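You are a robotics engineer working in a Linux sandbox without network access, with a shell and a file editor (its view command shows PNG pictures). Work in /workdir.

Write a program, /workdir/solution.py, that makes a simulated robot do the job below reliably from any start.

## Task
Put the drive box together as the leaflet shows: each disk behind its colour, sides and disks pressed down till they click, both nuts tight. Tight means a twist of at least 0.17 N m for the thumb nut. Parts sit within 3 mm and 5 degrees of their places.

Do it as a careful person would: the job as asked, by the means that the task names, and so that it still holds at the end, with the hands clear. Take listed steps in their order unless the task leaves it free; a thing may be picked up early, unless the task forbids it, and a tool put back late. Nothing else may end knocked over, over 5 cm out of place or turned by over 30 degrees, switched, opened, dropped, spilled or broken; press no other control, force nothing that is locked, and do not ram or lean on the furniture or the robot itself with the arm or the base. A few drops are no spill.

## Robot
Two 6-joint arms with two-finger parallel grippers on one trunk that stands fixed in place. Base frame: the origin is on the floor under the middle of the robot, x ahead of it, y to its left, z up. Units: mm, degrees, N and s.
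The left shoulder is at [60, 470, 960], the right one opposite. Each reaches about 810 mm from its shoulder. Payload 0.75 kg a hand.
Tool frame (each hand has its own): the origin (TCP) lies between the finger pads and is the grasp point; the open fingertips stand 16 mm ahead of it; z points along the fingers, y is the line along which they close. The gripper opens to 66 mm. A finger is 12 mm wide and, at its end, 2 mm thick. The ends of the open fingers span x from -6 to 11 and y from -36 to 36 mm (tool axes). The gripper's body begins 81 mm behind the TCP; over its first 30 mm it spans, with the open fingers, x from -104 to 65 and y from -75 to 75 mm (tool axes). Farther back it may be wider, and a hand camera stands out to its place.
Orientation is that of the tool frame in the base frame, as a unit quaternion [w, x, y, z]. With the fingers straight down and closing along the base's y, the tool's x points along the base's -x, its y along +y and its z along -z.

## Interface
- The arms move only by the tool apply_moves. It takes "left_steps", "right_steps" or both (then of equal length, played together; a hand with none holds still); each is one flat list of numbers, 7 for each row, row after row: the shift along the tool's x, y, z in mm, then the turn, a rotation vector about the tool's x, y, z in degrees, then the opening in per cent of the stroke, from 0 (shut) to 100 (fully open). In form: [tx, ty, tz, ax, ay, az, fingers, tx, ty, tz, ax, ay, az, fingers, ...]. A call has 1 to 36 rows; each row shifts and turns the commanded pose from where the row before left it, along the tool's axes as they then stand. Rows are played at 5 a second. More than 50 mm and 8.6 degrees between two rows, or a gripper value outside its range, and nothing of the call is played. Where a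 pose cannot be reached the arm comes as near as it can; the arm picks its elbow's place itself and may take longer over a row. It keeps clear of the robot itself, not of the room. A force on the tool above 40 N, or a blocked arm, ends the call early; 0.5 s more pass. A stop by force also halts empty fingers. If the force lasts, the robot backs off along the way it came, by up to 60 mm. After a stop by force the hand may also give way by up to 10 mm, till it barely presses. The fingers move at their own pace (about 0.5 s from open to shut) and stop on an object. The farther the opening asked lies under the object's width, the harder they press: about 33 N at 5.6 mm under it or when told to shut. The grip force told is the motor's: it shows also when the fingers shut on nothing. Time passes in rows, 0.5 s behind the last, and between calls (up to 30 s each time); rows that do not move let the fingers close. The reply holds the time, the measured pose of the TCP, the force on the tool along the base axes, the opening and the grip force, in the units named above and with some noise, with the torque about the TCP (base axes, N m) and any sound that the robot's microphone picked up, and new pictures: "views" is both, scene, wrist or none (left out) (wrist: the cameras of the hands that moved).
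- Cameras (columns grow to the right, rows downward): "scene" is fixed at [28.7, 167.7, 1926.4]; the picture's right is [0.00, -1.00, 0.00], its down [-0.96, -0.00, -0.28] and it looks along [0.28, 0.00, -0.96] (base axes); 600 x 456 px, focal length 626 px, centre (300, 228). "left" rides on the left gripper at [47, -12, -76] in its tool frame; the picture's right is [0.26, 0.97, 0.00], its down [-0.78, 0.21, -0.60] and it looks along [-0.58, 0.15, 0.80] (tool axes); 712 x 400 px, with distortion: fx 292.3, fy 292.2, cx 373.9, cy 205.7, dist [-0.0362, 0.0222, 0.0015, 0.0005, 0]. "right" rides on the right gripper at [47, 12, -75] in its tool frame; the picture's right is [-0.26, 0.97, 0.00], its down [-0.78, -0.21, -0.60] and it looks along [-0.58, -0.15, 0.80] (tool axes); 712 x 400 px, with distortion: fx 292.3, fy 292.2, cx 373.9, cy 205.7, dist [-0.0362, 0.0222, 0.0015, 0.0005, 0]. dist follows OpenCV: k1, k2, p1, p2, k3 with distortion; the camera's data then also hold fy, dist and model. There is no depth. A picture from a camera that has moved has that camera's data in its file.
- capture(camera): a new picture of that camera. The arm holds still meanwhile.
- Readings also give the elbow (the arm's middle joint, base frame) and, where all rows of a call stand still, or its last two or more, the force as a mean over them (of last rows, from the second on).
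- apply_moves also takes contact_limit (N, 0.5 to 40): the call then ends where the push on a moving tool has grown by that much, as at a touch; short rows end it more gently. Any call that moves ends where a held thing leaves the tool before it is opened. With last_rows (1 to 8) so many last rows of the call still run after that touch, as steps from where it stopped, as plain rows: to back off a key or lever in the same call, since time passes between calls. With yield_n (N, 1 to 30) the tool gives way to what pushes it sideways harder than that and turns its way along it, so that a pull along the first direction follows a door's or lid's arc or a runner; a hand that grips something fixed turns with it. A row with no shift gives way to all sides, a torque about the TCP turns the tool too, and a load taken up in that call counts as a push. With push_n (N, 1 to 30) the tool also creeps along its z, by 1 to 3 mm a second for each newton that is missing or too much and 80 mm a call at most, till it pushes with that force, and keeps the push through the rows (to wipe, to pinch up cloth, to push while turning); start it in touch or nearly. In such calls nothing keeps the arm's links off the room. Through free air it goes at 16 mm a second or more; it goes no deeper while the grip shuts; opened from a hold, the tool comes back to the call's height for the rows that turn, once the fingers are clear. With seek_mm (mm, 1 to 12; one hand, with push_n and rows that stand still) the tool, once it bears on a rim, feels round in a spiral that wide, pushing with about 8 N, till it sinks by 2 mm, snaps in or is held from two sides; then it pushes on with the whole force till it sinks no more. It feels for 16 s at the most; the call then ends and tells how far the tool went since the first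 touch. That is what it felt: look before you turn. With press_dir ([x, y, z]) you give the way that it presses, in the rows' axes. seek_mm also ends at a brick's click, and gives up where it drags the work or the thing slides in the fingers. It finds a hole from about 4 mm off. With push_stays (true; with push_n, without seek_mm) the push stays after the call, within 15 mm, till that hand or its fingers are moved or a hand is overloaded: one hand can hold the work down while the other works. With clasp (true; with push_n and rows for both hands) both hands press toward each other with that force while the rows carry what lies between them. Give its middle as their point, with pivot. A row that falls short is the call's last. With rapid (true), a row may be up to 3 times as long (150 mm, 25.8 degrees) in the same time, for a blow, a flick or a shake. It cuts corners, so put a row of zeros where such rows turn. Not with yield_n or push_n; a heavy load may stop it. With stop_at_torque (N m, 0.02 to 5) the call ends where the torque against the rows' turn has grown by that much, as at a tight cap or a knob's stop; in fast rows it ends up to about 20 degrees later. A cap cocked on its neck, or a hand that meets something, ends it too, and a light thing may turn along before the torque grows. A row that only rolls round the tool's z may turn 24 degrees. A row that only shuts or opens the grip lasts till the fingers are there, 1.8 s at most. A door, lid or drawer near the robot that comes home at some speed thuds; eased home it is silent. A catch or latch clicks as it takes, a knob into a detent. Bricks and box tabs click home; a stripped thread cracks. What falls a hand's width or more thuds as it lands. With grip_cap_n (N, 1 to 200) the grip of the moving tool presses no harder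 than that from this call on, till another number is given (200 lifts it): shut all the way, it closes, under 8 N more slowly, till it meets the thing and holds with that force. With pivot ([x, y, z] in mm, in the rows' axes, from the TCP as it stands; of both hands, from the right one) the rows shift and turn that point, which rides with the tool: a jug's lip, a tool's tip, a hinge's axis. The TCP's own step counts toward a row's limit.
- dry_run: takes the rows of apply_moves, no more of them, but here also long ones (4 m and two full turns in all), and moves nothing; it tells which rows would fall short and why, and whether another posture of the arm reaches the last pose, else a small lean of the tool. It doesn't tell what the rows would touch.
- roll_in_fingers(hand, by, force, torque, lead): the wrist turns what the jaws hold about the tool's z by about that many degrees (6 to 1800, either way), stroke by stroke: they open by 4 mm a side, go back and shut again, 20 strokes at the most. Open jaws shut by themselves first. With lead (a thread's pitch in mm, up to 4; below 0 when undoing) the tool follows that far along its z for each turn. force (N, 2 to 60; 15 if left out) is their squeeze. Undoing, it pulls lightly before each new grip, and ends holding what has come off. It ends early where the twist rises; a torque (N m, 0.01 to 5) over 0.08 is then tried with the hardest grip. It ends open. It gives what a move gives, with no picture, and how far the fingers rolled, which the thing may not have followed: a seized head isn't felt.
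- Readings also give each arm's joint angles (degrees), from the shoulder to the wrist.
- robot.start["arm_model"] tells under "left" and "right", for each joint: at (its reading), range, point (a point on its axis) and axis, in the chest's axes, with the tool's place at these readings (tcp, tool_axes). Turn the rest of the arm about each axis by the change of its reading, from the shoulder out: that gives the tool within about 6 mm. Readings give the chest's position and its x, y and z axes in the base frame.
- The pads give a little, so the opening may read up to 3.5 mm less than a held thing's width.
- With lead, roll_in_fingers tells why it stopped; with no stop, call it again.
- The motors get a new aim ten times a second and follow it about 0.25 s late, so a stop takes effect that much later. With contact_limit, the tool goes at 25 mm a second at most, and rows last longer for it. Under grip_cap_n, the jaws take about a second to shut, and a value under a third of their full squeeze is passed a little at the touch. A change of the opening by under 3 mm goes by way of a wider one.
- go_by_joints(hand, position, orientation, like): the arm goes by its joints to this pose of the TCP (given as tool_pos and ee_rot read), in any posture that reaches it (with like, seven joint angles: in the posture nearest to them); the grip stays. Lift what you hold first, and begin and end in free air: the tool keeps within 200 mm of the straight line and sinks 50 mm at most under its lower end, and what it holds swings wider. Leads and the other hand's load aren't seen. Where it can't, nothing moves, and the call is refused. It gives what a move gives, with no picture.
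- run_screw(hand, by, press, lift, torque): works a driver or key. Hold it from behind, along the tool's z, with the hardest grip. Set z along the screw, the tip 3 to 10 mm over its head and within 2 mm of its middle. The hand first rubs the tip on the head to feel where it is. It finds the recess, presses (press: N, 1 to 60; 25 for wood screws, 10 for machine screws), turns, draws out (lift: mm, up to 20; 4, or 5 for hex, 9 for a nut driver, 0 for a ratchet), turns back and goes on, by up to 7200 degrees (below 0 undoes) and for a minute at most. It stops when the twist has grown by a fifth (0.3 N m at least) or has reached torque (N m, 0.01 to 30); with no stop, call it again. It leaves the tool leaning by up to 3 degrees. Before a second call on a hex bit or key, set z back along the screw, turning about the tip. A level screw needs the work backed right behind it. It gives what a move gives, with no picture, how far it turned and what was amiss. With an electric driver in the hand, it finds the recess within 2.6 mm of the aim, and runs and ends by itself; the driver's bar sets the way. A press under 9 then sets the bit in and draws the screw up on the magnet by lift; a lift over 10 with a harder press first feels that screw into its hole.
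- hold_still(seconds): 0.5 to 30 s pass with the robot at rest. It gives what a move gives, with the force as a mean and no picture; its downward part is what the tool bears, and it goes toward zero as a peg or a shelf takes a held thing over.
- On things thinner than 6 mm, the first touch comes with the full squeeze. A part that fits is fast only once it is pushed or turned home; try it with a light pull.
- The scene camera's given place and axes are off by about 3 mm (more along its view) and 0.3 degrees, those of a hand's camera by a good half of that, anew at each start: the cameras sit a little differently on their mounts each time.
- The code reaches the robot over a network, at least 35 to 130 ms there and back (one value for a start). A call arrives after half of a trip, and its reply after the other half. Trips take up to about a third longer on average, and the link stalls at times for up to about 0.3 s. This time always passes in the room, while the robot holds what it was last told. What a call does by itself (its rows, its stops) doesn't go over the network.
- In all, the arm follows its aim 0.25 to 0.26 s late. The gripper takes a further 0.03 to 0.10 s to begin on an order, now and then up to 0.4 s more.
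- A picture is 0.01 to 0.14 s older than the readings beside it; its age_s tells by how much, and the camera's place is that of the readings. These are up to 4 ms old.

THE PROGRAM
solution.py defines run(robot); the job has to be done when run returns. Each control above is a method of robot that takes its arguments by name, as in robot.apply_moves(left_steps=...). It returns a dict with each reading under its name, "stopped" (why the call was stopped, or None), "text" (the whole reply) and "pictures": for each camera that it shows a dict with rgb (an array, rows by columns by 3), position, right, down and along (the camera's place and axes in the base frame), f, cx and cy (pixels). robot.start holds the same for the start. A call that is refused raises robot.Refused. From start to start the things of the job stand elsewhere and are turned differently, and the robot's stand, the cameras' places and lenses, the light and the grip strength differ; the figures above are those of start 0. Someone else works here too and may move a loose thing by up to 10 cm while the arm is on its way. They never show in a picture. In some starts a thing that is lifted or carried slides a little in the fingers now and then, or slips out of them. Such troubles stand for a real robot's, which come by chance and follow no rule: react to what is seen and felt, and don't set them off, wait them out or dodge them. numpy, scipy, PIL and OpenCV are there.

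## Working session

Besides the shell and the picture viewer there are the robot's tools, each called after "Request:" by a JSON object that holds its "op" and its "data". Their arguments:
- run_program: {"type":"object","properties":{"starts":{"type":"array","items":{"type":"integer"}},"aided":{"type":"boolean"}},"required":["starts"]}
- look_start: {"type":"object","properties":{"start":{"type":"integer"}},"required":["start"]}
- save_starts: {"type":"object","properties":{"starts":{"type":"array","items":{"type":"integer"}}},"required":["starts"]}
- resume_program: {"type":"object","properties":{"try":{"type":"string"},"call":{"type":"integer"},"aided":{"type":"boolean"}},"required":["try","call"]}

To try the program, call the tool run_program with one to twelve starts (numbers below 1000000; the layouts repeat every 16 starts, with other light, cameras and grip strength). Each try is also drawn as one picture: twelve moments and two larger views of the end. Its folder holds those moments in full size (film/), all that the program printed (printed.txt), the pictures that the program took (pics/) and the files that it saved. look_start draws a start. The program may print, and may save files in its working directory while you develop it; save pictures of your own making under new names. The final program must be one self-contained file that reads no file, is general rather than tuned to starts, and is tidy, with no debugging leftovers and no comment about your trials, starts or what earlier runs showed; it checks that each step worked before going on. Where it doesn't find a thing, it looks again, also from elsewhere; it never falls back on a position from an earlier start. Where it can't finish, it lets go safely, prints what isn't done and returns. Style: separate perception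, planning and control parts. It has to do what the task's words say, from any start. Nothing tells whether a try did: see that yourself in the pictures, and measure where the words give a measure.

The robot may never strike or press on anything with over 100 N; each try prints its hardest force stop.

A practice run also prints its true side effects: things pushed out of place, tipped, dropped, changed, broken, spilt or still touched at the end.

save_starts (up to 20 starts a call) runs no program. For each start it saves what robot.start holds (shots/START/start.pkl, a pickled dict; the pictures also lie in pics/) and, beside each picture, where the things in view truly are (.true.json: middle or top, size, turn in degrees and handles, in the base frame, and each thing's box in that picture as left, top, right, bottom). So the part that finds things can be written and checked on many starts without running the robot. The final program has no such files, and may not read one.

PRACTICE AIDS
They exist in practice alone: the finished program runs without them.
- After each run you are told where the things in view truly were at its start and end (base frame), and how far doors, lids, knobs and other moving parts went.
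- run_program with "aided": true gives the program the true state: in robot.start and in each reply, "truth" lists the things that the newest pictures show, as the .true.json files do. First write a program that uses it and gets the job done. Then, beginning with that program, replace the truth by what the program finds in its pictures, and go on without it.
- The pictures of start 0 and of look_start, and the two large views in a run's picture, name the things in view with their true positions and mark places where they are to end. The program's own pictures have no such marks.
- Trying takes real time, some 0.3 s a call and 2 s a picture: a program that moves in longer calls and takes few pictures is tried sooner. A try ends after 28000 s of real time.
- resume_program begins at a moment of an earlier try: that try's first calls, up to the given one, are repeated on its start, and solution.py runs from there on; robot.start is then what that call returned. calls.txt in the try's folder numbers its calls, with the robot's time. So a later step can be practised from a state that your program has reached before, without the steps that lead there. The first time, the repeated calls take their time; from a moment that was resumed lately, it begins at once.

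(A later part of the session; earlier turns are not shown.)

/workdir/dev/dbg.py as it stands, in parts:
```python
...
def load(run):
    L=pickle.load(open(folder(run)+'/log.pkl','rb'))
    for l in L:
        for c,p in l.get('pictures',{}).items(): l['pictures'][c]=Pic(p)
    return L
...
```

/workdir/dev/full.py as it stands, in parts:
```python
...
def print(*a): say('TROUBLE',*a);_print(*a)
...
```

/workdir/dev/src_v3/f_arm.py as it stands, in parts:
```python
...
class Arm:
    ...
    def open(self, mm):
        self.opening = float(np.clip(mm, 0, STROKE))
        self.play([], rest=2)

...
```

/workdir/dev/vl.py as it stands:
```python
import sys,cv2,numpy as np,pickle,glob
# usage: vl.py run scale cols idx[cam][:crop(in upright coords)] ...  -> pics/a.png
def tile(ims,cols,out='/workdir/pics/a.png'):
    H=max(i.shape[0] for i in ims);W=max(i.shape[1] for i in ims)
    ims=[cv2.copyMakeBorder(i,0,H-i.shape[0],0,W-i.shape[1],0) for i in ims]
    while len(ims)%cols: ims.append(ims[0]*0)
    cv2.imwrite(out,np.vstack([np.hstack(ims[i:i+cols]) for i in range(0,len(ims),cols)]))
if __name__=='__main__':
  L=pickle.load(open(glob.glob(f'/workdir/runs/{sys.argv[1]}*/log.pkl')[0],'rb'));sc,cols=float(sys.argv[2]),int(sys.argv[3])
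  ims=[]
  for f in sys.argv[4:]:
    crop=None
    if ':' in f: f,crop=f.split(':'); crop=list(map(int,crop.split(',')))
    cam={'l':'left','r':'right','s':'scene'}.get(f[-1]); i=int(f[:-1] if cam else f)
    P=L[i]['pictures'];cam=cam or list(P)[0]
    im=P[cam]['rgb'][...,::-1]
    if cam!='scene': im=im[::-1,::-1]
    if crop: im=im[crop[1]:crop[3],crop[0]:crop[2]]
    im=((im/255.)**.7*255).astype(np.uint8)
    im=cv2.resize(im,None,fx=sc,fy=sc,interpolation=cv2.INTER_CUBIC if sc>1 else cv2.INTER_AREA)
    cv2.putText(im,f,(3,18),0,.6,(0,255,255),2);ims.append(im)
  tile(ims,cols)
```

```bash
cd /workdir && cat src/g_skills.py
```

```text
# =====================================================================================================
# Control, part 2: getting about and looking
# =====================================================================================================

LOOKOUTS = [(0, 330, 0), (-120, 330, 0), (100, 400, 0), (-130, 120, 0), (100, 0, 0), (-130, -40, 0), (0, -250, 0),
            (-130, -330, 0), (-130, -200, 0)]


class Scout:
    """Moves both arms through free air, and looks with their cameras."""

    def __init__(self, robot):
        self.world = World()
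        self.planner = Planner(self.world)
        self.link = Link(robot, self.world)
        self.arms = {side: Arm(self.link, side) for side in SIDES}

    def travel(self, arm, joints):
        """Takes an arm to these joint readings by a free way. The other arm makes way if it is idle."""
        other, width = self.arms[OTHER[arm.side]], max(arm.width, arm.opening)
        room, empty = Room(self.world, arm.side), Room(self.world, arm.side, alone=True)
        way = room.route(arm.joints, joints, width)
        crowded = not way or room.clearance(joints, width) < min(18, empty.clearance(joints, width))
        if crowded and not self.world.load(other.side) and not self.is_parked(other):
            self.take_way(other, Room(self.world, other.side).route(other.joints, parked(other.side), STROKE))
            way = Room(self.world, arm.side).route(arm.joints, joints, width)
        self.take_way(arm, way)

    def take_way(self, arm, way):
        if not way:
            raise Trouble(f'there is no free way for the {arm.side} arm')
        for stop in way:
            arm.swing(stop, rest=2 * (stop is way[-1]))
        if hand_gap(arm.tool, self.world.tool(OTHER[arm.side])) > 55:
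            arm.anchor()
        arm.learn()

    @staticmethod
    def is_parked(arm):
        return np.abs(arm.joints - parked(arm.side)).max() < 5

    def park(self, *arms):
        for arm in arms or self.arms.values():
            if not self.is_parked(arm):
                self.travel(arm, parked(arm.side))

    def look(self, arm):
        return self.world.see(arm.side, self.link.picture(arm.side))

    def take_viewpoint(self, arm, *wish, avoid=()):
        """Brings a hand's camera near to a wished view. Tells whether it could."""
        arm.opening = STROKE
        for joints in itertools.islice(self.planner.viewpoints(arm.side, *wish, avoid), 4):
            if Room(self.world, arm.side).route(arm.joints, joints, STROKE):
                self.travel(arm, joints)
                return True
        return False

    def sights(self, target, distance, angles=((0, 0),)):
        """Looks at a point with the nearer free hand, from each of these angles (swing and pitch)."""
        side = self.planner.nearer_hand(target)
        arm = self.arms[OTHER[side] if self.world.load(side) else side]
        self.park(self.arms[OTHER[arm.side]])
        for swing, pitch in angles:
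            if self.take_viewpoint(arm, target, distance, self.planner.bearing(arm.side, target) + swing, pitch):
                yield self.look(arm)

    def get_ready(self):
        """Finds the board, and calibrates both arms by it."""
        found = self.world.find_board(self.link.picture('scene'))
        for arm in self.arms.values():
            arm.anchor()
        for waist in (0, 30, -20):
            for arm in self.arms.values():
                arm.swing(parked(arm.side) + (waist, 0, 0, 0, 0, 0), rest=2)
            if found or self.world.find_board(self.link.picture('scene')):
                break
        else:
            raise Trouble('the job board is not to be seen')
        for side, wishes in CALIBRATION_VIEWS.items():
            self.park(self.arms[OTHER[side]])
            scores = []
            for wish in wishes:
                if self.take_viewpoint(self.arms[side], *wish):
                    picture = self.link.picture(side)
                    self.world.see_fingers(side, picture)
                    scores.append(self.world.see(side, picture).score)
            if np.count_nonzero(scores) < 2:
                raise Trouble(f'the {side} hand does not see the job board')

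    def find_box(self):
        """Finds the box anew, since it may have been pushed along the board."""
        outside = [part for part in self.world.things(but=self.world.base) if not part.hand and not part.in_box]
        before = self.world.calibration.board()
        for part in outside:
            part.landmark = False
        self.world.calibration.doubt_board(6)
        sights = list(self.sights((0, 0, 60), 280, ((0, 25), (35, 10))))
        for part in outside:
            part.put(inv(self.world.calibration.board()) @ before @ part.pose, spread((1, 1, 0.1), (0.03, 0.03, 0.3)))
        for sight in sights:
            self.world.measure(self.world.board, sight)
        self.world.board.landmark = not self.world.of_kind('lid')[0].in_box

    def read_colours(self, read, target, angles):
        if not any(read(sight) for sight in self.sights(target, 220, angles)):
            raise Trouble('the colours cannot be told apart')

    def find(self, part):
        """Finds a part that no hand holds."""
        last = part.pose
        places = [place for place in (self.world.rack(part), part.seat) if last is not None and place is not None]
        for place in sorted(places, key=lambda place: gap(place, last)[0]):
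            if gap(place, last)[0] < 150 and self.find_at(part, place):
                return
        part.put(None, part.doubt)
        if part.kind not in ('backplane', 'lid', 'nut') or not self.find_loose(part):
            raise Trouble(f'the {part.name} is nowhere that it could be taken from')

    def find_at(self, part, place):
        part.put(place, spread((0.5, 0.5, 3), 1) if part.kind == 'nut' else spread((1.5, 1.5, 3), 3))
        return any(self.world.measure(part, sight) > 0.6
                   for sight in self.sights(apply(place, part.top), 200, ((0, 20), (30, 35))))

    def find_loose(self, part):
        """Looks from close by where the scene camera seems to show a part, and then all over the place."""
        twins = [other for other in self.world.of_kind(part.kind) if other is not part and not other.in_box]
        for twin in twins:
            twin.put(None, twin.doubt)
        self.park()
        guesses = self.world.guesses(part, self.world.overview(self.link.picture('scene')))
        targets = [place[:3, 3] for likeness, place in guesses[:4] if likeness > 1.0]
        for target in targets + LOOKOUTS[::1 if part.kind == 'lid' else -1]:
            for sight in self.sights(target, 260 if part.kind == 'lid' else 180):
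                if self.world.spot(part, sight):
                    for twin in twins:
                        self.world.spot(twin, sight)
                    return True
        return False


# =====================================================================================================
# Control, part 3: handling the parts
# =====================================================================================================

SEARCH = [(0, 0), (0, 0), (0.5, 0.3), (-0.5, -0.3), (0, 0), (0.3, -0.6), (-0.3, 0.6), (0, 0),
          (1, 0), (-1, 0), (0, 1), (0, -1)]
ENTRY_STEPS = {  # how far under its rim a part is sent, and how far it has to get
    'backplane': [(5, 2.5)], 'panel': [(8, 4)], 'disk': [(8, 4), (17, 11)], 'card': [(8, 4), (17, 11)],
    'lid': [(13, 10)], 'nut': [(5, 2.5)]}
PUSHES = (5, 10, 16, 22, 27)
GRASP_TOLERANCE = (1, 1, 1.5, 1, 1, 1)
SEATED = 2.0
SNUG, TIGHT, FIRM = 0.1, 0.23, 0.28  # twists as read, in N m; the last joint's friction adds about 0.04
MOST_TURNS, NUT_PUSH = 12, 6.0


class Spanner:
    """A hand that works round a nut on its stud, and leans on it lightly so that the box stays put."""

    def __init__(self, arm, nut, grip, first, last):
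        self.arm, self.nut, self.grip = arm, nut, grip
        self.first, self.last, self.yaw = first, last, (first + last) / 2
        self.snug, self.borne = False, 0.0

    def tool(self, yaw, lift=0.0):
        """The tool's pose at this yaw. Along a stroke it draws the box back to where that stood."""
        place = self.nut.pose[:3, 3]
        back = np.clip(1.3 * (self.nut.seat[:2, 3] - place[:2]), -7, 7) * (self.first - yaw) / (self.first - self.last)
        return pose(place + (*back, lift), rot(z=yaw)) @ self.grip.tool

    def turn_to(self, yaw, **options):
        yaws = np.linspace(self.yaw, yaw, int(abs(yaw - self.yaw) / 8) + 2)[1:]
        self.arm.follow([self.arm.joints_at(self.tool(each)) for each in yaws], slop=0.6, **options)
        self.yaw = yaw

    def grip_anew(self):
        """Swings back with open fingers, looks where the nut is, and shuts on it."""
        arm, nut = self.arm, self.nut
        self.turn_to(self.first, rest=2)
        arm.anchor()
        nut.doubt = spread((2, 2, 0.2), 0.1)
        arm.world.measure(nut, arm.world.glance(arm.side, arm.link.picture(arm.side)))
        arm.settle(self.tool(self.first), (0.9, 0.9, 1.5, 1.5, 1.5, 3), tries=3)
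        arm.shut_on(nut, self.grip)

    def spin(self):
        """Turns the nut clockwise to the end of the stroke, or till it gets snug."""
        start, middle = self.yaw, (self.yaw + self.last) / 2
        try:
            self.turn_to(self.last, push=NUT_PUSH, stop_at_torque=SNUG)
            self.snug = self.arm.twist() > SNUG + 0.04
        except Trouble:
            if 'torque' not in str(self.arm.link.reply['stopped']):
                raise
            self.snug, self.yaw = True, middle + wrap(heading(self.arm.tool @ inv(self.grip.tool)) - middle)
        sunk = min(THREAD_PITCH * (start - self.yaw) / 360, self.nut.pose[2, 3] - self.nut.seat[2, 3])
        self.nut.pose = shift(z=-sunk) @ self.nut.pose

    def stroke(self):
        """Turns the gripped nut, by small steps once it is snug. Tells whether it has got tight."""
        twists = []
        while self.yaw > self.last and len(twists) < 25:
            if not self.snug:
                self.spin()
                twists = []
                continue
            self.turn_to(self.yaw - 3, push=NUT_PUSH)
            twists.append(self.arm.twist())
            twist = sum(twists[-4:]) / 4
            self.borne, self.snug = max(self.borne, twist), len(twists) < 7 or twist > SNUG
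            if self.borne > (FIRM if len(twists) < 20 else TIGHT):
                return True
        return False


class Fitter(Scout):
    """Takes parts up and puts them into the box."""

    def close_on(self, arm, part, grip):
        """Shuts the fingers on a part and notes how it sits in them."""
        place = self.world.place(part)
        arm.shut_on(part, grip)
        x, _, z, _, swing, _ = to_step(inv(arm.tool @ pose(PAD)) @ place @ grip.tool @ pose(PAD))
        held = pose(PAD) @ from_step([x, 0, z, 0, swing, 0]) @ pose(-PAD) @ inv(grip.tool)
        part.put(held, seen_as(pose(-PAD) @ held, spread((0.5, 0.3, 0.5), (1, 0.5, 0.7))), arm.side)

    def take(self, part, side, grip):
        arm = self.arms[side]
        part.put(self.planner.taking(side, part, grip), part.doubt + spread(1, 1))
        arm.opening = STROKE
        self.travel(arm, arm.joints_at(part.pose @ grip.tool @ STAND_OFF))
        if self.world.measure(part, self.look(arm)) < World.GOOD_FIT:
            raise Trouble(f'the {part.name} is not where it was')
        arm.opening = grip.width + WIDE_GAP
        goal = part.pose @ grip.tool
        arm.glide(goal @ shift(z=-28))
        arm.learn()
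        arm.glide(goal, 30)
        arm.settle(goal, GRASP_TOLERANCE)
        self.close_on(arm, part, grip)
        arm.glide(shift(z=LIFT) @ goal, 30)
        arm.learn()

    def set_down(self, part):
        """Puts a held part into its rack or onto the board."""
        arm, place = self.arms[part.hand], self.planner.resting_place(part)
        tool = place @ inv(part.pose)
        self.travel(arm, arm.joints_at(shift(z=LIFT) @ tool))
        self.inspect(part)
        arm.glide(place @ inv(part.pose), 25)
        self.let_go(part, place, WIDE_GAP, LIFT)

    def let_go(self, part, place, room, rise):
        arm = self.arms[part.hand]
        away = shift(z=rise) @ place @ inv(part.pose)
        arm.open(arm.width + room)
        part.put(place, spread((0.7, 0.7, 0.5), 1))
        arm.glide(away, 40)

    def hand_over(self, part):
        """Passes a part to the other hand."""
        giver, taker = self.arms[part.hand], self.arms[OTHER[part.hand]]
        grips = beside(inv(part.pose), self.planner.taking_over(taker.side, part))
        place = self.planner.meeting(part, grips[0][1]) if grips else None
        if place is None:
            raise Trouble(f'the {part.name} cannot be handed over')
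        grip = grips[0][1]
        self.travel(giver, giver.joints_at(place @ inv(part.pose)))
        taker.opening = STROKE
        self.travel(taker, taker.joints_at(self.world.place(part) @ grip.tool @ ASIDE[taker.side]))
        score = self.inspect(part)
        part.doubt = part.doubt + spread(1.5, 0.7)
        if max(score, self.world.measure(part, self.look(taker))) < World.FAIR_FIT:
            raise Trouble(f'neither hand sees the {part.name}')
        goal = self.world.place(part) @ grip.tool
        taker.opening = grip.width + WIDE_GAP
        taker.glide(goal, 35)
        taker.settle(goal, GRASP_TOLERANCE)
        try:
            self.close_on(taker, part, grip)
        finally:
            free = self.arms[OTHER[part.hand]]
            free.open(grip.width + WIDE_GAP + 6)
            free.glide(free.tool @ ASIDE[free.side])

    def inspect(self, part, watcher=None):
        """Measures how a part sits in the fingers, by that hand's camera and by the watching hand's."""
        arm = self.arms[part.hand]
        down = np.r_[-arm.tool[2, :3] * (1, 0, 1), 0, 0, 0]
        slide = spread((1.2, 0.05, 1.2), (0.2, 3, 0.2)) + 4 ** 2 * np.outer(down, down)
        part.doubt = part.doubt + seen_as(pose(-PAD) @ part.pose, slide)
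        sights = [self.look(each) for each in (watcher, arm) if each]
        return max(self.world.measure(part, sight) for sight in sights)

    def height(self, part):
        return (inv(part.seat) @ self.world.place(part))[2, 3]

    def fetch(self, part):
        """Takes a part up; if no hand could put it in from there, it is first moved to a handier place."""
        if part.pose is None:
            self.find(part)
        if part.kind == 'nut':
            stud = part.seat[:3, 3]
            part.seat = pose(stud, rot(z=self.planner.bearing(self.planner.nearer_hand(stud), stud)))
        plan = self.planner.first_grip(part)
        if not plan:
            self.take(part, *self.planner.any_grip(part))
            self.set_down(part)
            plan = self.planner.first_grip(part)
        if not plan:
            raise Trouble(f'the {part.name} cannot be brought to its seat')
        self.take(part, *plan)

    def regrip(self, part):
        """Passes a part from hand to hand till one can put it in. Tells how far over its seat that one must let go."""
        for _ in range(5):
            drop = self.planner.drop(part.hand, part, inv(part.pose), self.arms[part.hand].width + 1)
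            if drop < np.inf:
                return drop
            self.hand_over(part)
        raise Trouble(f'no grip on the {part.name} lets a hand put it in')

    def enter(self, part, watcher):
        """Gets the foot of a held part into its slot, or onto its studs. It is in if the hand can follow it down."""
        arm = self.arms[part.hand]
        tolerance = (0.45, 0.45, 1.6, 0.7, 0.7, 2) if part.kind == 'nut' else (0.6, 0.6, 1.8, 0.6, 0.6, 0.35)
        for count, (x, y) in enumerate(SEARCH):
            arm.glide(over_seat(part, part.rim + (10 if count == 0 else 7)), 30)
            arm.learn()
            self.inspect(part, watcher)
            hover = shift(x, y) @ over_seat(part, part.rim + 3)
            arm.glide(hover, 20)
            arm.settle(hover, tolerance, part.pose[:3, 3], 6)
            for depth, enough in ENTRY_STEPS[part.kind]:
                arm.glide(shift(z=-3 - depth) @ hover, 12, rest=3)
                if self.height(part) > part.rim - enough:
                    break
            else:
                return
        raise Trouble(f'the {part.name} does not go in')

    def slide_down(self, part, lowest):
        """Lowers a held part along its slot, and checks on the way that nothing holds it back."""
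        for height in np.linspace(self.height(part), lowest, 5)[1:]:
            self.arms[part.hand].glide(over_seat(part, height), 40)
            if self.height(part) > height + 7:
                raise Trouble(f'the {part.name} sticks in its slot')

    def put_in(self, part):
        """Lowers a held part into its seat and lets go. Tells whether it was felt to be down."""
        drop = self.regrip(part)
        arm, watcher = self.arms[part.hand], self.arms[OTHER[part.hand]]
        self.travel(arm, raised(arm.joints_at(over_seat(part, part.rim + HOVER)), 22))
        view = apply(part.seat, (0, 0, part.rim + 15)), 280, 50 if arm.side == 'left' else -70, 30
        if part.kind == 'nut':
            view = view[0], 220, view[2], 48
        way_in = self.world.calibration.bodies(arm.side, arm.joints_at(over_seat(part, 0)), STROKE)
        self.take_viewpoint(watcher, *view, avoid=way_in)
        self.inspect(part, watcher)
        clicks = self.link.clicks
        self.enter(part, watcher)
        if part.slotted:
            self.slide_down(part, max(drop, 6))
        if part.kind == 'nut':
            self.let_go(part, shift(z=self.height(part)) @ part.seat, WIDE_GAP, 35)
            return False
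        arm.glide(over_seat(part, drop), 15)
        if part.latches and not drop:
            self.push_home(arm, over_seat(part, 0), clicks, PUSHES)
        if part.kind == 'panel' and self.link.clicks <= clicks:
            self.inspect(part, watcher)
            if self.height(part) > part.rim / 2:
                raise Trouble(f'the {part.name} stands on its rail')
        down = self.height(part) < SEATED
        self.let_go(part, part.seat, NARROW_GAP + 1, drop + 35)
        return down

    def push_home(self, arm, tool, clicks, pushes):
        """Pushes ever harder till one more latch has clicked. Tells how far over this pose the tool stayed."""
        for newtons in pushes:
            if self.link.clicks <= clicks:
                arm.push(tool, newtons)
        height = -arm.miss(tool, FINGERTIP)[2]
        arm.push(tool, 0)
        return height

    def press(self, part):
        """Presses a part down with the shut fingertips, and checks by their height that it is in its seat."""
        side, tool = self.planner.pressing(part)
        arm = self.arms[side]
        arm.opening = 0
        self.travel(arm, arm.joints_at(shift(z=30) @ tool))
        arm.glide(shift(z=11) @ tool, 30)
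        arm.settle(shift(z=11) @ tool, (1, 1, 2, 2, 2, 2))
        height = self.push_home(arm, tool, self.link.clicks, PUSHES if part.latches else PUSHES[:1])
        arm.glide(shift(z=40) @ tool)
        if height > SEATED + 1:
            raise Trouble(f'the {part.name} stays {height:.0f} mm over its seat')

    def latch_all(self):
        """Presses the sides and disks in the box, the latest first, till each is known to have clicked."""
        parts = [part for part in self.world.parts if part.latches and part.in_box]
        for part in parts[::-1]:
            if self.link.clicks < len(parts):
                self.press(part)
        if self.link.clicks < len(parts):
            print('A click was not heard, though all sides and disks have been pressed down.')
        self.link.clicks = len(parts)

    def screw_down(self, nut):
        """Turns a nut down its stud, stroke by stroke, till it is tight."""
        side, grip, first, last = self.planner.turning(nut)
        arm, middle = self.arms[side], (first + last) / 2
        spanner = Spanner(arm, nut, grip, first, last)
        self.park(self.arms[OTHER[side]])
        arm.opening = grip.width + WIDE_GAP
        self.travel(arm, arm.joints_at(spanner.tool(middle, 25)))
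        arm.glide(spanner.tool(middle), 30)
        for _ in range(int(360 * MOST_TURNS / (first - last))):
            spanner.grip_anew()
            tight = spanner.stroke()
            arm.open(grip.width + WIDE_GAP)
            if tight:
                print(f'The {nut.name} has borne a twist read as {spanner.borne:.2f} N m.')
                spanner.turn_to(middle)
                arm.glide(spanner.tool(middle, 35), 40)
                arm.anchor()
                nut.put(nut.seat, spread(0.3, 0.5))
                return
        raise Trouble(f'the {nut.name} does not get tight')

    def check_seat(self, part):
        """Looks how a part sits in the box. Only the flat parts show well enough to be judged by it."""
        exposed = part.kind in ('backplane', 'lid')
        if exposed:
            part.doubt = spread((1.5, 1.5, 3), 3)
        for arm in self.arms.values():
            if not self.is_parked(arm):
                arm.open(STROKE)
                self.world.measure(part, self.look(arm))
        if exposed and part.askew:
            raise Trouble(f'the {part.name} sits askew')
        part.landmark = True

    def install(self, part):
        """Brings a part from wherever it is to its seat, and makes sure that it is fast there."""
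        if not part.hand and (not part.in_box or part.askew and not part.slotted and part.kind != 'nut'):
            self.fetch(part)
        down = self.put_in(part) if part.hand else False
        if part.kind == 'nut':
            self.screw_down(part)
            self.find_box()
        elif not part.latches and not down:
            self.press(part)
        if part.kind not in ('lid', 'nut'):
            self.latch_all()
        self.check_seat(part)

    def get_clear(self):
        """After a mishap: notes whether a hand has lost its load, and lifts the hands out of the work."""
        for arm in self.arms.values():
            part = self.world.load(arm.side)
            if part:
                arm.open(0)
            if part and arm.width < 0.5:
                part.put(self.world.place(part), part.doubt)
            elif not part:
                arm.open(arm.width + NARROW_GAP)
            if part and part.hand and gap(self.world.place(part), shift(z=self.height(part)) @ part.seat)[0] < 15:
                arm.glide(shift(z=max(part.rim + HOVER - self.height(part), 0)) @ arm.tool, 30)
            elif not self.is_parked(arm) and arm.tool[2, 3] < LID_TOP + LIFT:
                arm.swing(raised(arm.joints, LIFT), rest=2)
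```

```bash
cd /workdir && cat src/f_arm.py src/h_job.py
```

```text
# =====================================================================================================
# Control, part 1: moving a soft arm exactly
# =====================================================================================================

class Link:
    """Passes calls to the robot and its readings to the world, and counts the latches that are heard to take."""

    def __init__(self, robot, world):
        self.robot, self.world, self.clicks = robot, world, 0
        self.reply = robot.start
        world.take_readings(robot.start)

    def call(self, name, **arguments):
        self.reply = getattr(self.robot, name)(**arguments)
        self.world.take_readings(self.reply)
        heard = str(self.reply.get('heard'))
        self.clicks += heard.count('snap') - heard.count('pop')
        return self.reply

    def picture(self, camera):
        return self.call('capture', camera=camera)['pictures'][camera]


class Arm:
    """One arm. Its joints come to rest off their aim, by sag and friction; the aims allow for that."""
    SAG = np.array([0, 0.16, 0.14, 0.55, 0.2, 0])
    FRICTION = np.array([0.11, 0.1, 0.22, 0.08, 0.14, 0.08])
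    LOAD_FRICTION = np.array([0, 0.095, 0.03, 0.1, 0, 0])
    LEARNING = np.array([0.03, 0.12, 0.09, 0.05, 0.05, 0.03])
    STIFFNESS = np.array([2.0, 4.6, 4.0, 1.0, 1.0, 0.2])
    ROW_MM, ROW_DEGREES, CALL_ROWS = 48.0, 8.4, 36

    def __init__(self, link, side):
        self.link, self.world, self.side = link, link.world, side
        self.sense = np.ones(6, int)
        self.more_sag, self.more_friction = np.zeros(6), np.zeros(6)
        self.opening = STROKE
        self.aim = self.joints - self.lag(self.joints, 0)

    @property
    def joints(self):
        return self.world.joints[self.side]

    @property
    def tool(self):
        return self.world.tool(self.side)

    @property
    def width(self):
        return self.world.width[self.side]

    def joints_at(self, tool):
        return self.world.calibration.joints(self.side, tool)

    def lag(self, joints, sense):
        """How far the joints rest from their aim after moving up (sense 1), down (-1) or not at all (0)."""
        torques = gravity_torques(joints)
        friction = self.FRICTION + self.LOAD_FRICTION * np.abs(torques) + self.more_friction
        return self.SAG * torques + self.more_sag - sense * friction

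    def give(self, joints):
        """How far the aim has to lie beyond the joints for each newton that the fingertips push down with."""
        return -np.degrees(arm_levers(joints, FINGERTIP)[2]) / 1000 / self.STIFFNESS

    def learn(self):
        """Improves the model of the lag; to be called at rest after a move through free air."""
        surprise = (self.joints - self.aim - self.lag(self.joints, self.sense)).clip(-0.6, 0.6) * np.abs(self.sense)
        self.more_sag += self.LEARNING * surprise
        self.more_friction -= self.LEARNING * surprise * self.sense

    def anchor(self):
        """Tells the arm its aim outright. Rows only tell it by how much to move, so that errors add up."""
        tool = pose(SHOULDER[self.side]) @ arm_chain(self.aim)[2]
        with contextlib.suppress(self.link.robot.Refused):
            self.link.call('go_by_joints', hand=self.side, position=tool[:3, 3].tolist(),
                           orientation=np.roll(Rotation.from_matrix(tool[:3, :3]).as_quat(), 1).tolist(),
                           like=np.insert(self.aim * JOINT_SIGNS[self.side], 2, 0).tolist())

    def _steps(self, start, end):
        step = to_step(inv(arm_chain(start)[2]) @ arm_chain(end)[2])
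        if np.linalg.norm(step[:3]) < self.ROW_MM and np.linalg.norm(step[3:]) < self.ROW_DEGREES:
            return [step]
        return self._steps(start, (start + end) / 2) + self._steps((start + end) / 2, end)

    def play(self, aims, rest=0, **options):
        """Sends joint aims as rows, and then so many rows of rest."""
        steps = [step for start, end in zip([self.aim, *aims], aims) for step in self._steps(start, end)]
        rows = [[*step, 100 * self.opening / STROKE] for step in steps + [np.zeros(6)] * rest]
        for first in range(0, len(rows), self.CALL_ROWS):
            options[self.side + '_steps'] = np.ravel(rows[first:first + self.CALL_ROWS]).tolist()
            reply = self.link.call('apply_moves', **options)
            if reply['stopped'] or 'out of reach' in reply['text']:
                self.aim = self.joints - self.lag(self.joints, 0)
                raise Trouble(f'the {self.side} arm was stopped: {reply["stopped"] or "out of reach"}')
        if len(aims):
            self.aim = aims[-1]

    def follow(self, path, rest=0, slop=0.08, push=0.0, **options):
        """Takes the joints through the readings in `path`, one a row, pushing down with so many newtons.
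        Friction is made up for only in the joints that move by more than `slop` degrees."""
        aims, last_seen, self.sense = [], self.joints, np.zeros(6)
        for joints in path:
            moved = np.abs(joints - last_seen) > slop
            self.sense = np.where(moved, np.sign(joints - last_seen), self.sense)
            last_seen = np.where(moved, joints, last_seen)
            aims.append(joints - self.lag(joints, self.sense) + push * self.give(joints))
        self.play(aims, rest, **options)

    def swing(self, goal, rest=0):
        """Goes to these joint readings, evenly in all joints."""
        mm, degrees = gap(arm_chain(self.joints)[2], arm_chain(goal)[2])
        rows = int(max(mm / 28, degrees / 5.5, np.abs(goal - self.joints).max() / 7)) + 2
        self.follow(self.joints + np.outer(eased(rows), goal - self.joints), rest)

    def glide(self, goal, speed=60.0, rest=2):
        """Takes the tool to a pose along a straight line."""
        start = self.tool
        mm, degrees = gap(start, goal)
        rows = int(5 * max(mm, 3 * degrees) / speed) + 1
        self.follow([self.joints_at(between(start, goal, share)) for share in eased(rows)], rest)

    def miss(self, goal, point):
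        """Shift and turn, along the board's axes, that take a point of the tool to where it is at the goal."""
        tool = self.tool
        return np.r_[apply(goal, point) - apply(tool, point), rotvec(goal @ inv(tool))]

    def settle(self, goal, tolerance, point=PAD, tries=5):
        """Nudges the joints till the point is within the tolerance (three in mm, three in degrees) of its goal."""
        for _ in range(tries):
            miss = self.miss(goal, point) / tolerance
            if np.abs(miss).max() < 1:
                break
            axes = self.world.calibration.shoulder(self.side)[:3, :3]
            levers = np.kron(np.eye(2), axes) @ arm_levers(self.joints, point) / np.array(tolerance)[:, None]
            for used in ([0, 4], [0, 3, 4, 5], [0, 1, 3, 4, 5], [0, 1, 2, 3, 4, 5]):
                nudge = np.zeros(6)
                nudge[used] = np.linalg.lstsq(levers[:, used], miss, rcond=None)[0]
                if np.abs(miss - levers @ nudge).max() < 0.7:
                    break
            self.sense = np.sign(nudge) * (np.abs(levers * nudge).max(0) > 0.4)
            self.play([self.joints + nudge - self.lag(self.joints, self.sense)], rest=2)
            self.learn()

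    def push(self, tool, newtons):
        """Presses straight down on something that the tool touches at this pose."""
        joints = self.joints_at(tool)
        self.sense = np.array([0, 1, 0, 0, 0, 0])
        aim = joints - self.lag(joints, self.sense) + newtons * self.give(joints)
        self.play([self.aim + share * (aim - self.aim) for share in (0.4, 0.7, 1)], rest=2)

    def open(self, mm):
        self.opening = float(np.clip(mm, 0, STROKE))
        self.play([], rest=2)

    def shut_on(self, part, grip):
        """Shuts the fingers, and checks by their opening that they have the part."""
        self.open(0)
        if not max(grip.width - 4.5, 0.3) < self.width < grip.width + 2:
            self.open(grip.width + WIDE_GAP)
            raise Trouble(f'the fingers missed the {part.name}')

    def twist(self):
        """The torque (N m) about the vertical that the last joint bears against a clockwise turn."""
        axis = arm_chain(self.joints)[2][:3, 2]
        return float(np.dot(self.link.reply[self.side + '_moment'], axis) / axis[2])


def eased(rows):
    """Shares of a way, one a row, that begin and end gently."""
    speeds = np.minimum(np.minimum(np.arange(1, rows + 1), np.arange(rows, 0, -1)), 3.0)
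    return np.cumsum(speeds) / speeds.sum()


# =====================================================================================================
# The job
# =====================================================================================================

TRIES = 5


def install_with_retries(fitter, part):
    for attempt in range(TRIES):
        try:
            if attempt:
                fitter.get_clear()
                if not part.hand:
                    fitter.find(part)
            fitter.install(part)
            return
        except Trouble as trouble:
            print(f'{part.name}, try {attempt + 1}: {trouble}')
    raise Trouble(f'the {part.name} could not be put in')


def assemble(fitter, done):
    world = fitter.world
    fitter.get_ready()
    fitter.read_colours(world.read_disks, (80, np.mean(DISK_RACKS), DISK_HEIGHT), ((0, 10), (30, 25), (-20, 0)))
    front = world.of_kind('panel')[1]
    while len(done) < len(world.parts):
        part = world.parts[len(done)]
        install_with_retries(fitter, part)
        done.append(part)
        if part is front:
            fitter.read_colours(world.read_swatches, apply(front.seat, (0, np.mean(BAYS), SWATCH_Z)),
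                                ((25, 45), (0, 55), (45, 30)))


def stand_down(fitter):
    """Sets down what is still held, and takes both hands away from the work."""
    for part in fitter.world.parts:
        if part.hand:
            fitter.set_down(part)
    fitter.park()


def run(robot):
    fitter, done = Fitter(robot), []
    steps = [stand_down]
    try:
        assemble(fitter, done)
        print('The drive box is put together.')
    except (Trouble, robot.Refused) as trouble:
        print(f'Stopped: {trouble}.')
        print('Not done:', ', '.join(part.name for part in fitter.world.parts if part not in done))
        steps.insert(0, Fitter.get_clear)
    for step in steps:
        try:
            step(fitter)
        except (Trouble, robot.Refused) as trouble:
            print(f'While taking the hands away: {trouble}.')
```

```bash
cd /workdir && cat t21.py t22.py dev/e12.py dev/mock.py dev/ed.py; cat t19.py
```

```text
exec(open('/workdir/dev/all.py').read())
cases=pickle.load(open('dev/fell2.pkl','rb'));ims=[]
for k in map(int,sys.argv[1:]):
    c=cases[k];L=load(c['run']);w,_=world_at(f"{folder(c['run'])}/cp_{c['call']}.pkl")
    p=[p for p in w.parts if p.name==c['name']][0];S=[sight_at(w,L,i) for i in c['calls']]
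    t=time.time();R=w.locate(p,[S[i:i+3] for i in (0,3,6)])
    def err(P):
        e,tr=min(((np.round(apply(c['B']@P,(p.shape.low*(1,1,0)+p.shape.high)/2)-t['centre']).astype(int).tolist(),t['tilt']) for t in c['truth']),key=lambda x:np.linalg.norm(x[0]))
        return f"{e} t{np.degrees(np.arccos(P[2,2].clip(-1,1))):.0f}/{tr} x{P[0,0]:.1f}".replace(', ',',')
    print(k,p.name,round(time.time()-t),' | '.join(f'{s:.2f} {err(P)}' for s,P,_ in sorted(R,key=lambda r:-r[0])[:5]))
exec(open('/workdir/dev/all.py').read())
for run in sorted(glob.glob('/workdir/runs/025_start*')):
    r=run.split('/')[-1];L=load(r);w,_=world_at(cps(r)[-1])
    for i,l in enumerate(L):
        if l.get('stopped') and 'left the' not in l['stopped']:
            readings(w,L,i);c=np.vstack([apply(p,s.corners) for s,p in w.bodies('left')]);print(r,c[c[:,1].argmax()],w.tool('left')[:3,3],l['left_contact_force'])

def let_fall(c,p,rng,more=None):
    a=c.arms[p.hand];more=rng.choice([5,40,90]) if more is None else more
    a.swing(raised(a.joints,more)+rng.normal(size=6)*(.25,0,0,1,1,1))
    a.opening=a.width+12;a.swing(raised(a.joints,60),rest=2);p.put(c.world.place(p),p.doubt)
def discard(c,p):
    a=c.arms[p.hand];a.swing(raised(a.joints,120))
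    a.swing(arm_joints(aimed((450,150,0),0,30) if a.side=='left' else aimed((520,40,20),0,50)));a.open(66);p.put(None,p.doubt)
def run(robot):
    LOG.append(dict(robot.start));rng=np.random.default_rng(int(abs(robot.start['pictures']['scene']['position'][0])*10))
    try:
        c=Fitter(robot);W=c.world;c.get_ready()
        c.read_colours(W.read_disks, (80, np.mean(DISK_RACKS), DISK_HEIGHT), ((0, 10), (30, 25), (-20, 0)))
        order=[W.parts[i] for i in [*(3+rng.permutation(4)),7,8,9]];k=rng.choice([0,2,3,4,5,6,6,5,4])
        def sample(p):
            let_fall(c,p,rng,5 if p.kind=='nut' and rng.random()<.7 else None);t=p.pose[:3,3]*(1,1,0)+(0,0,15);p.put(None,p.doubt)
            S=list(c.sights(t,220 if p.kind=='nut' else 300,((0,5),(45,35),(-35,35))));checkpoint(c,f'FELL {p.name} {[s.view.call for s in S]}')
        nut=W.parts[11];c.fetch(nut);sample(nut)
        for p in order[:k]: c.take(p,*(c.planner.first_grip(p) or c.planner.any_grip(p)));discard(c,p)
        p=order[k];c.take(p,*(c.planner.first_grip(p) or c.planner.any_grip(p)));sample(p)
        p=W.parts[rng.choice([0,0,1,2,10])];c.fetch(p);sample(p)
    except Exception as e: traceback.print_exc(limit=-2)
    finally:
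        try: c.park();c.link.picture('left')
        except Exception: pass
        finish()
# kinematic mock: perfect arms, no vision; reports planning failures and the least clearance
exec(open('/workdir/dev/all.py').read())
class R: start={};Refused=KeyError
STAT=dict(rows=0,calls=0,low=[],turn=0)
def _play(self,aims,rest=0,**o):
    W=self.world;STAT['calls']+=1;STAT['rows']+=len(aims)+rest
    room=Room(W,self.side,ignore=CUR[0])
    W.width[self.side]=self.opening if self.opening else (W.width[self.side] if W.load(self.side) else GW[0])
    for q in aims:
        if slack(q)<-3: STAT['low'].append(('LIMIT',self.side,q.round()))
        c=room.clearance(q,W.width[self.side])
        if c<1.9: STAT['low'].append((self.side,round(c,1),[f'{f.name}:{f.lineno}' for f in __import__('traceback').extract_stack() if 'g_sk' in f.filename or 'h_job' in f.filename][-2:]))
        W.joints[self.side]=q
    self.aim=W.joints[self.side]
CUR=[None];GW=[0.]
Arm.play=_play;Arm.give=lambda s,j:np.zeros(6);Arm.lag=lambda s,j,x:np.zeros(6);Arm.learn=Arm.anchor=lambda s:None
def _push(s,tool,n,*a,**k): s.link.clicks+=bool(n and CUR[0].latches);s.play([s.joints_at(tool)])
Arm.push=_push
def _tw(s): STAT['turn']+=1;return .3*(STAT['turn']%12>3)
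Arm.twist=_tw
_sh=Arm.shut_on
def sh(arm,part,grip,*a,**k): GW[0]=grip.width-1;_sh(arm,part,grip,*a,**k);GW[0]=grip.width-1 if part.kind=='nut' else 0
Arm.shut_on=sh
Link.picture=lambda s,c:None;World.glance=World.see=lambda s,*a:Sight(a[0],None,None,1.);World.measure=lambda s,*a:1.;World.see_fingers=lambda *a:True
World.overview=lambda s,*a:Sight('scene',None,None,1.)
name_colours=lambda sight,pts:DISK_COLOURS if pts[0][1]>0 else ('yellow','blue','red','green')
LOOSE={}
World.guesses=lambda s,p,x:[(2,LOOSE[p.name])]
def _spot(s,p,x): p.put(LOOSE[p.name],p.doubt);return True
World.spot=_spot
def _tr(W,r):
    for s in SIDES: W.joints[s]=parked(s);W.width[s]=66
World.take_readings=_tr
def crew(bx,by):
    c=Fitter(R);W=c.world;W.calibration.set_board(shift(bx,by,752));World.find_board=lambda *a:True
    for s in SIDES: W.joints[s]=parked(s);W.width[s]=66
    return c
def layout(k):
    import json
    T=json.load(open(glob.glob(f'/workdir/shots/{k}/pics/*scene.true.json')[0]));T=T if isinstance(T,list) else T.get('things',T)
    b=np.array([t for t in T if t['name']=='drive box base'][0]['centre'][:2]+[752])
    for n,t in zip(('left nut','right nut'),[t for t in T if 'nut' in t['name']]): LOOSE[n]=pose((t['centre']-b)*(1,1,0))
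    for t in T:
        if 'lid' in t['name']: LOOSE['lid']=pose((t['centre']-b)-(0,0,10),rot(z=t['yaw']+90))
    return crew(*b[:2])
def sub(f,a,b):
    f='/workdir/'+f;s=open(f).read(); assert s.count(a)==1,(f,a,s.count(a)); open(f,'w').write(s.replace(a,b))
def cut(f,a,z,b):
    """replace from a up to (not including) z; z=None: to the end"""
    f='/workdir/'+f;s=open(f).read(); assert s.count(a)==1,(f,a,s.count(a)); i=s.index(a); j=s.index(z,i+1) if z else len(s); open(f,'w').write(s[:i]+b+s[j:])
exec(open('dev/mock.py').read())
rng=np.random.default_rng(0)
for k in (0,1,2,5,8,9,11,13):
    c=layout(k);W=c.world;W.read_disks(None);P=c.planner;out=[]
    for i in range(10):
        if i==3: W.read_swatches(None)
        p=W.parts[i]
        if p.slotted:
            s,g=P.first_grip(p);chain=f'{s[0]}{g.pitch}'
            for _ in range(4):
                if P.drop(s,p,g.tool,g.width)<np.inf: break
                s=OTHER[s];g=beside(g.tool,P.taking_over(s,p))[0][1];chain+=f'{s[0]}{g.pitch}/{g.pad[0]:.0f}'
            d=[P.drop(s,p,g.tool@from_step(rng.normal(size=6)*(1,.2,1,.3,1,.3)),g.width) for _ in range(10)]
            out.append(f'{chain} d{P.drop(s,p,g.tool,g.width)} inf{np.isinf(d).sum()}')
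        p.put(p.seat,p.doubt)
    print(k,' | '.join(out))
```

```bash
cd /workdir && cat dev/all.py dev/dbg.py | head -80; python3 - <<'E'
import pickle,numpy as np
for f in ('dev/fell.pkl','dev/fell2.pkl'):
    C=pickle.load(open(f,'rb'))
    print(f,len(C),{k:(v if k!='B' else 'B') for k,v in C[1].items()} )
E
```

```text
import glob
for f in sorted(glob.glob('/workdir/src/[a-z]_*.py'))+['/workdir/dev/dbg.py']: exec(compile(open(f).read(),f,'exec'))
import pickle,glob,sys,time
sys.path.insert(0,'/workdir/dev')
from vl import tile
import numpy as np,cv2
np.set_printoptions(precision=2,suppress=True,linewidth=200)
def folder(run): return sorted(glob.glob(f'/workdir/runs/{run}*'),key=len)[0]
class Pic(dict):
    def __missing__(s,k):
        if k=='rgb': return cv2.imdecode(s['png'],1)
        raise KeyError(k)
def load(run):
    L=pickle.load(open(folder(run)+'/log.pkl','rb'))
    for l in L:
        for c,p in l.get('pictures',{}).items(): l['pictures'][c]=Pic(p)
    return L
def overlay(view,sets,sc=2,flip=True,label='',crop=None):
    im=((view.rgb[...,::-1]/255.)**.7*255).astype(np.uint8)
    im=cv2.resize(im,None,fx=sc,fy=sc,interpolation=cv2.INTER_CUBIC)
    for pts,found,*col in sets:
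        px=(view.pixels(pts)+.5)*sc-.5
        for (u,v),f in zip(px,np.broadcast_to(found,len(px))):
            if abs(u)<1e4 and abs(v)<1e4: cv2.circle(im,(int(u*16),int(v*16)),12 if sc>1.4 else 6,(col[0] if col else (0,255,0)) if f else (0,0,255),-1,cv2.LINE_AA,4)
    if flip: im=im[::-1,::-1].copy()
    if crop: im=im[int(crop[1]*sc):int(crop[3]*sc),int(crop[0]*sc):int(crop[2]*sc)].copy()
    cv2.putText(im,label,(3,18),0,.6,(0,255,255),2)
    return im
def plot(series,title='',size=(500,260)):
    """series: list of (x,y)"""
    im=np.full((size[1],size[0],3),255,np.uint8);X=np.concatenate([s[0] for s in series]);Y=np.concatenate([s[1] for s in series])
    cols=[(0,0,0),(0,0,255),(0,160,0),(255,0,0),(0,160,220),(200,0,200),(160,160,0),(120,120,120)]
    f=lambda x,y:np.c_[40+(np.array(x)-X.min())/(np.ptp(X)+1e-9)*(size[0]-50),size[1]-15-(np.array(y)-Y.min())/(np.ptp(Y)+1e-9)*(size[1]-35)].astype(np.int32)
    for y in np.linspace(Y.min(),Y.max(),5):
        p=f([X.min()],[y])[0];cv2.line(im,(40,p[1]),(size[0],p[1]),(220,220,220));cv2.putText(im,'%.2f'%y,(0,p[1]+4),0,.35,(0,0,0))
    for (x,y),c in zip(series,cols*9):
        P=f(x,y);cv2.polylines(im,[P],False,c,1,cv2.LINE_AA)
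        for p in P: cv2.circle(im,tuple(p),2,c,-1)
    cv2.putText(im,title+'  x %.1f..%.1f'%(X.min(),X.max()),(45,12),0,.4,(0,0,0));return im
def cps(run): return sorted(glob.glob(folder(run)+'/cp_*'),key=lambda s:int(s.split('_')[-1][:-4]))
def world_at(cp):
    st=pickle.load(open(cp,'rb'));w=World();w.calibration.__dict__.update(st['cal']);w.parts[2].shape=panel_shape(1,'white',DISK_COLOURS)
    for p,(n,d) in zip(w.parts,st['parts'].items()):
        p.__dict__.update({k:v for k,v in d.items() if k in('pose','doubt','hand','landmark','name','rack','seat')})
        if p.kind=='disk': p.shape=disk_shape(n.split()[0])
    return w,st['call']
def readings(w,L,i):
    st={};[st.update(l) for l in L[:i+1]];w.take_readings(st)
def sight_at(w,L,i):
    readings(w,L,i);(c,p),=L[i]['pictures'].items()
    return w.overview(p) if c=='scene' else w.see(c,p)
dev/fell.pkl 34 {'run': '023_start300', 'call': 135, 'name': 'controller', 'calls': [129, 132, 135], 'truth': [{'name': 'controller card', 'centre': [361.0, 78.0, 775.0], 'size': [10.0, 70.0, 100.0], 'yaw': -90.0, 'tilt': 86, 'foot_top_z': [765.0, 784.0]}], 'B': 'B'}
dev/fell2.pkl 13 {'run': '025_start320', 'call': 140, 'name': 'green disk', 'calls': [115, 118, 121, 124, 127, 130, 134, 137, 140], 'truth': [{'name': 'green disk drive', 'centre': [508.0, -24.0, 806.0], 'size': [10.0, 70.0, 106.0], 'yaw': -90.0, 'tilt': 51, 'foot_top_z': [765.0, 848.0]}], 'B': 'B'}
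```

```bash
cd /workdir && python3 - <<'E'
import pickle,numpy as np
for f in ('dev/fell.pkl','dev/fell2.pkl'):
    C=pickle.load(open(f,'rb'))
    for i,c in enumerate(C):
        if 'nut' in c['name']: continue
        t=c['truth'][0] if c['truth'] else None
        if t: print(i,c['name'],np.round(np.array(t['centre'])-c['B'][:3,3]).astype(int),t['yaw'],t['tilt'],np.array(t['foot_top_z'])-752)
E
```

```text
1 controller [ -59 -147   23] -90.0 86 [13. 32.]
2 backplane [-119   -4   16] -88.0 0 [12. 21.]
4 blue disk [  83 -211   64] -90.0 12 [  9. 120.]
5 front panel [  4 271   6] -1.0 89 [ 0. 12.]
7 green disk [  79 -286   53] -90.0 0 [  0. 106.]
8 front panel [  0 172  54] 0.0 14 [  0. 108.]
10 fan [  47 -240   29] -127.0 90 [22. 37.]
11 backplane [-120    0   12] -90.0 0 [ 8. 17.]
14 controller [ -45 -200   42] -89.0 29 [-4. 89.]
15 front panel [ -5 203  55] 0.0 1 [  0. 110.]
17 fan [ -40 -286   50] -90.0 0 [  0. 100.]
18 rear panel [ -5 175  77] -2.0 26 [ 20. 134.]
20 fan [ -46 -362    4] 90.0 100 [-12.  20.]
21 backplane [-111   -3   16] -91.0 7 [ 5. 26.]
23 fan [ -96 -285   47] -91.0 107 [-1. 95.]
24 backplane [-118   -7   16] -88.0 7 [ 5. 27.]
26 controller [  37 -207   24] 5.0 79 [ 3. 45.]
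27 front panel [  4 220  32] -1.0 110 [ 9. 54.]
29 filter [  43 -238   33] -76.0 90 [ 0. 67.]
30 backplane [-118   -4   16] -90.0 7 [ 6. 27.]
32 red disk [ 152 -223   39] -81.0 117 [-12.  91.]
33 backplane [-119   -3   16] -89.0 0 [12. 21.]
1 green disk [  88 -249   54] -90.0 51 [13. 96.]
3 yellow disk [  74 -198   52] -91.0 56 [18. 85.]
5 yellow disk [  89 -202   27] -128.0 90 [22. 31.]
6 rear panel [ -5 172  71] 0.0 25 [ 20. 123.]
10 yellow disk [  80 -138   59] -90.0 30 [ 11. 108.]
```

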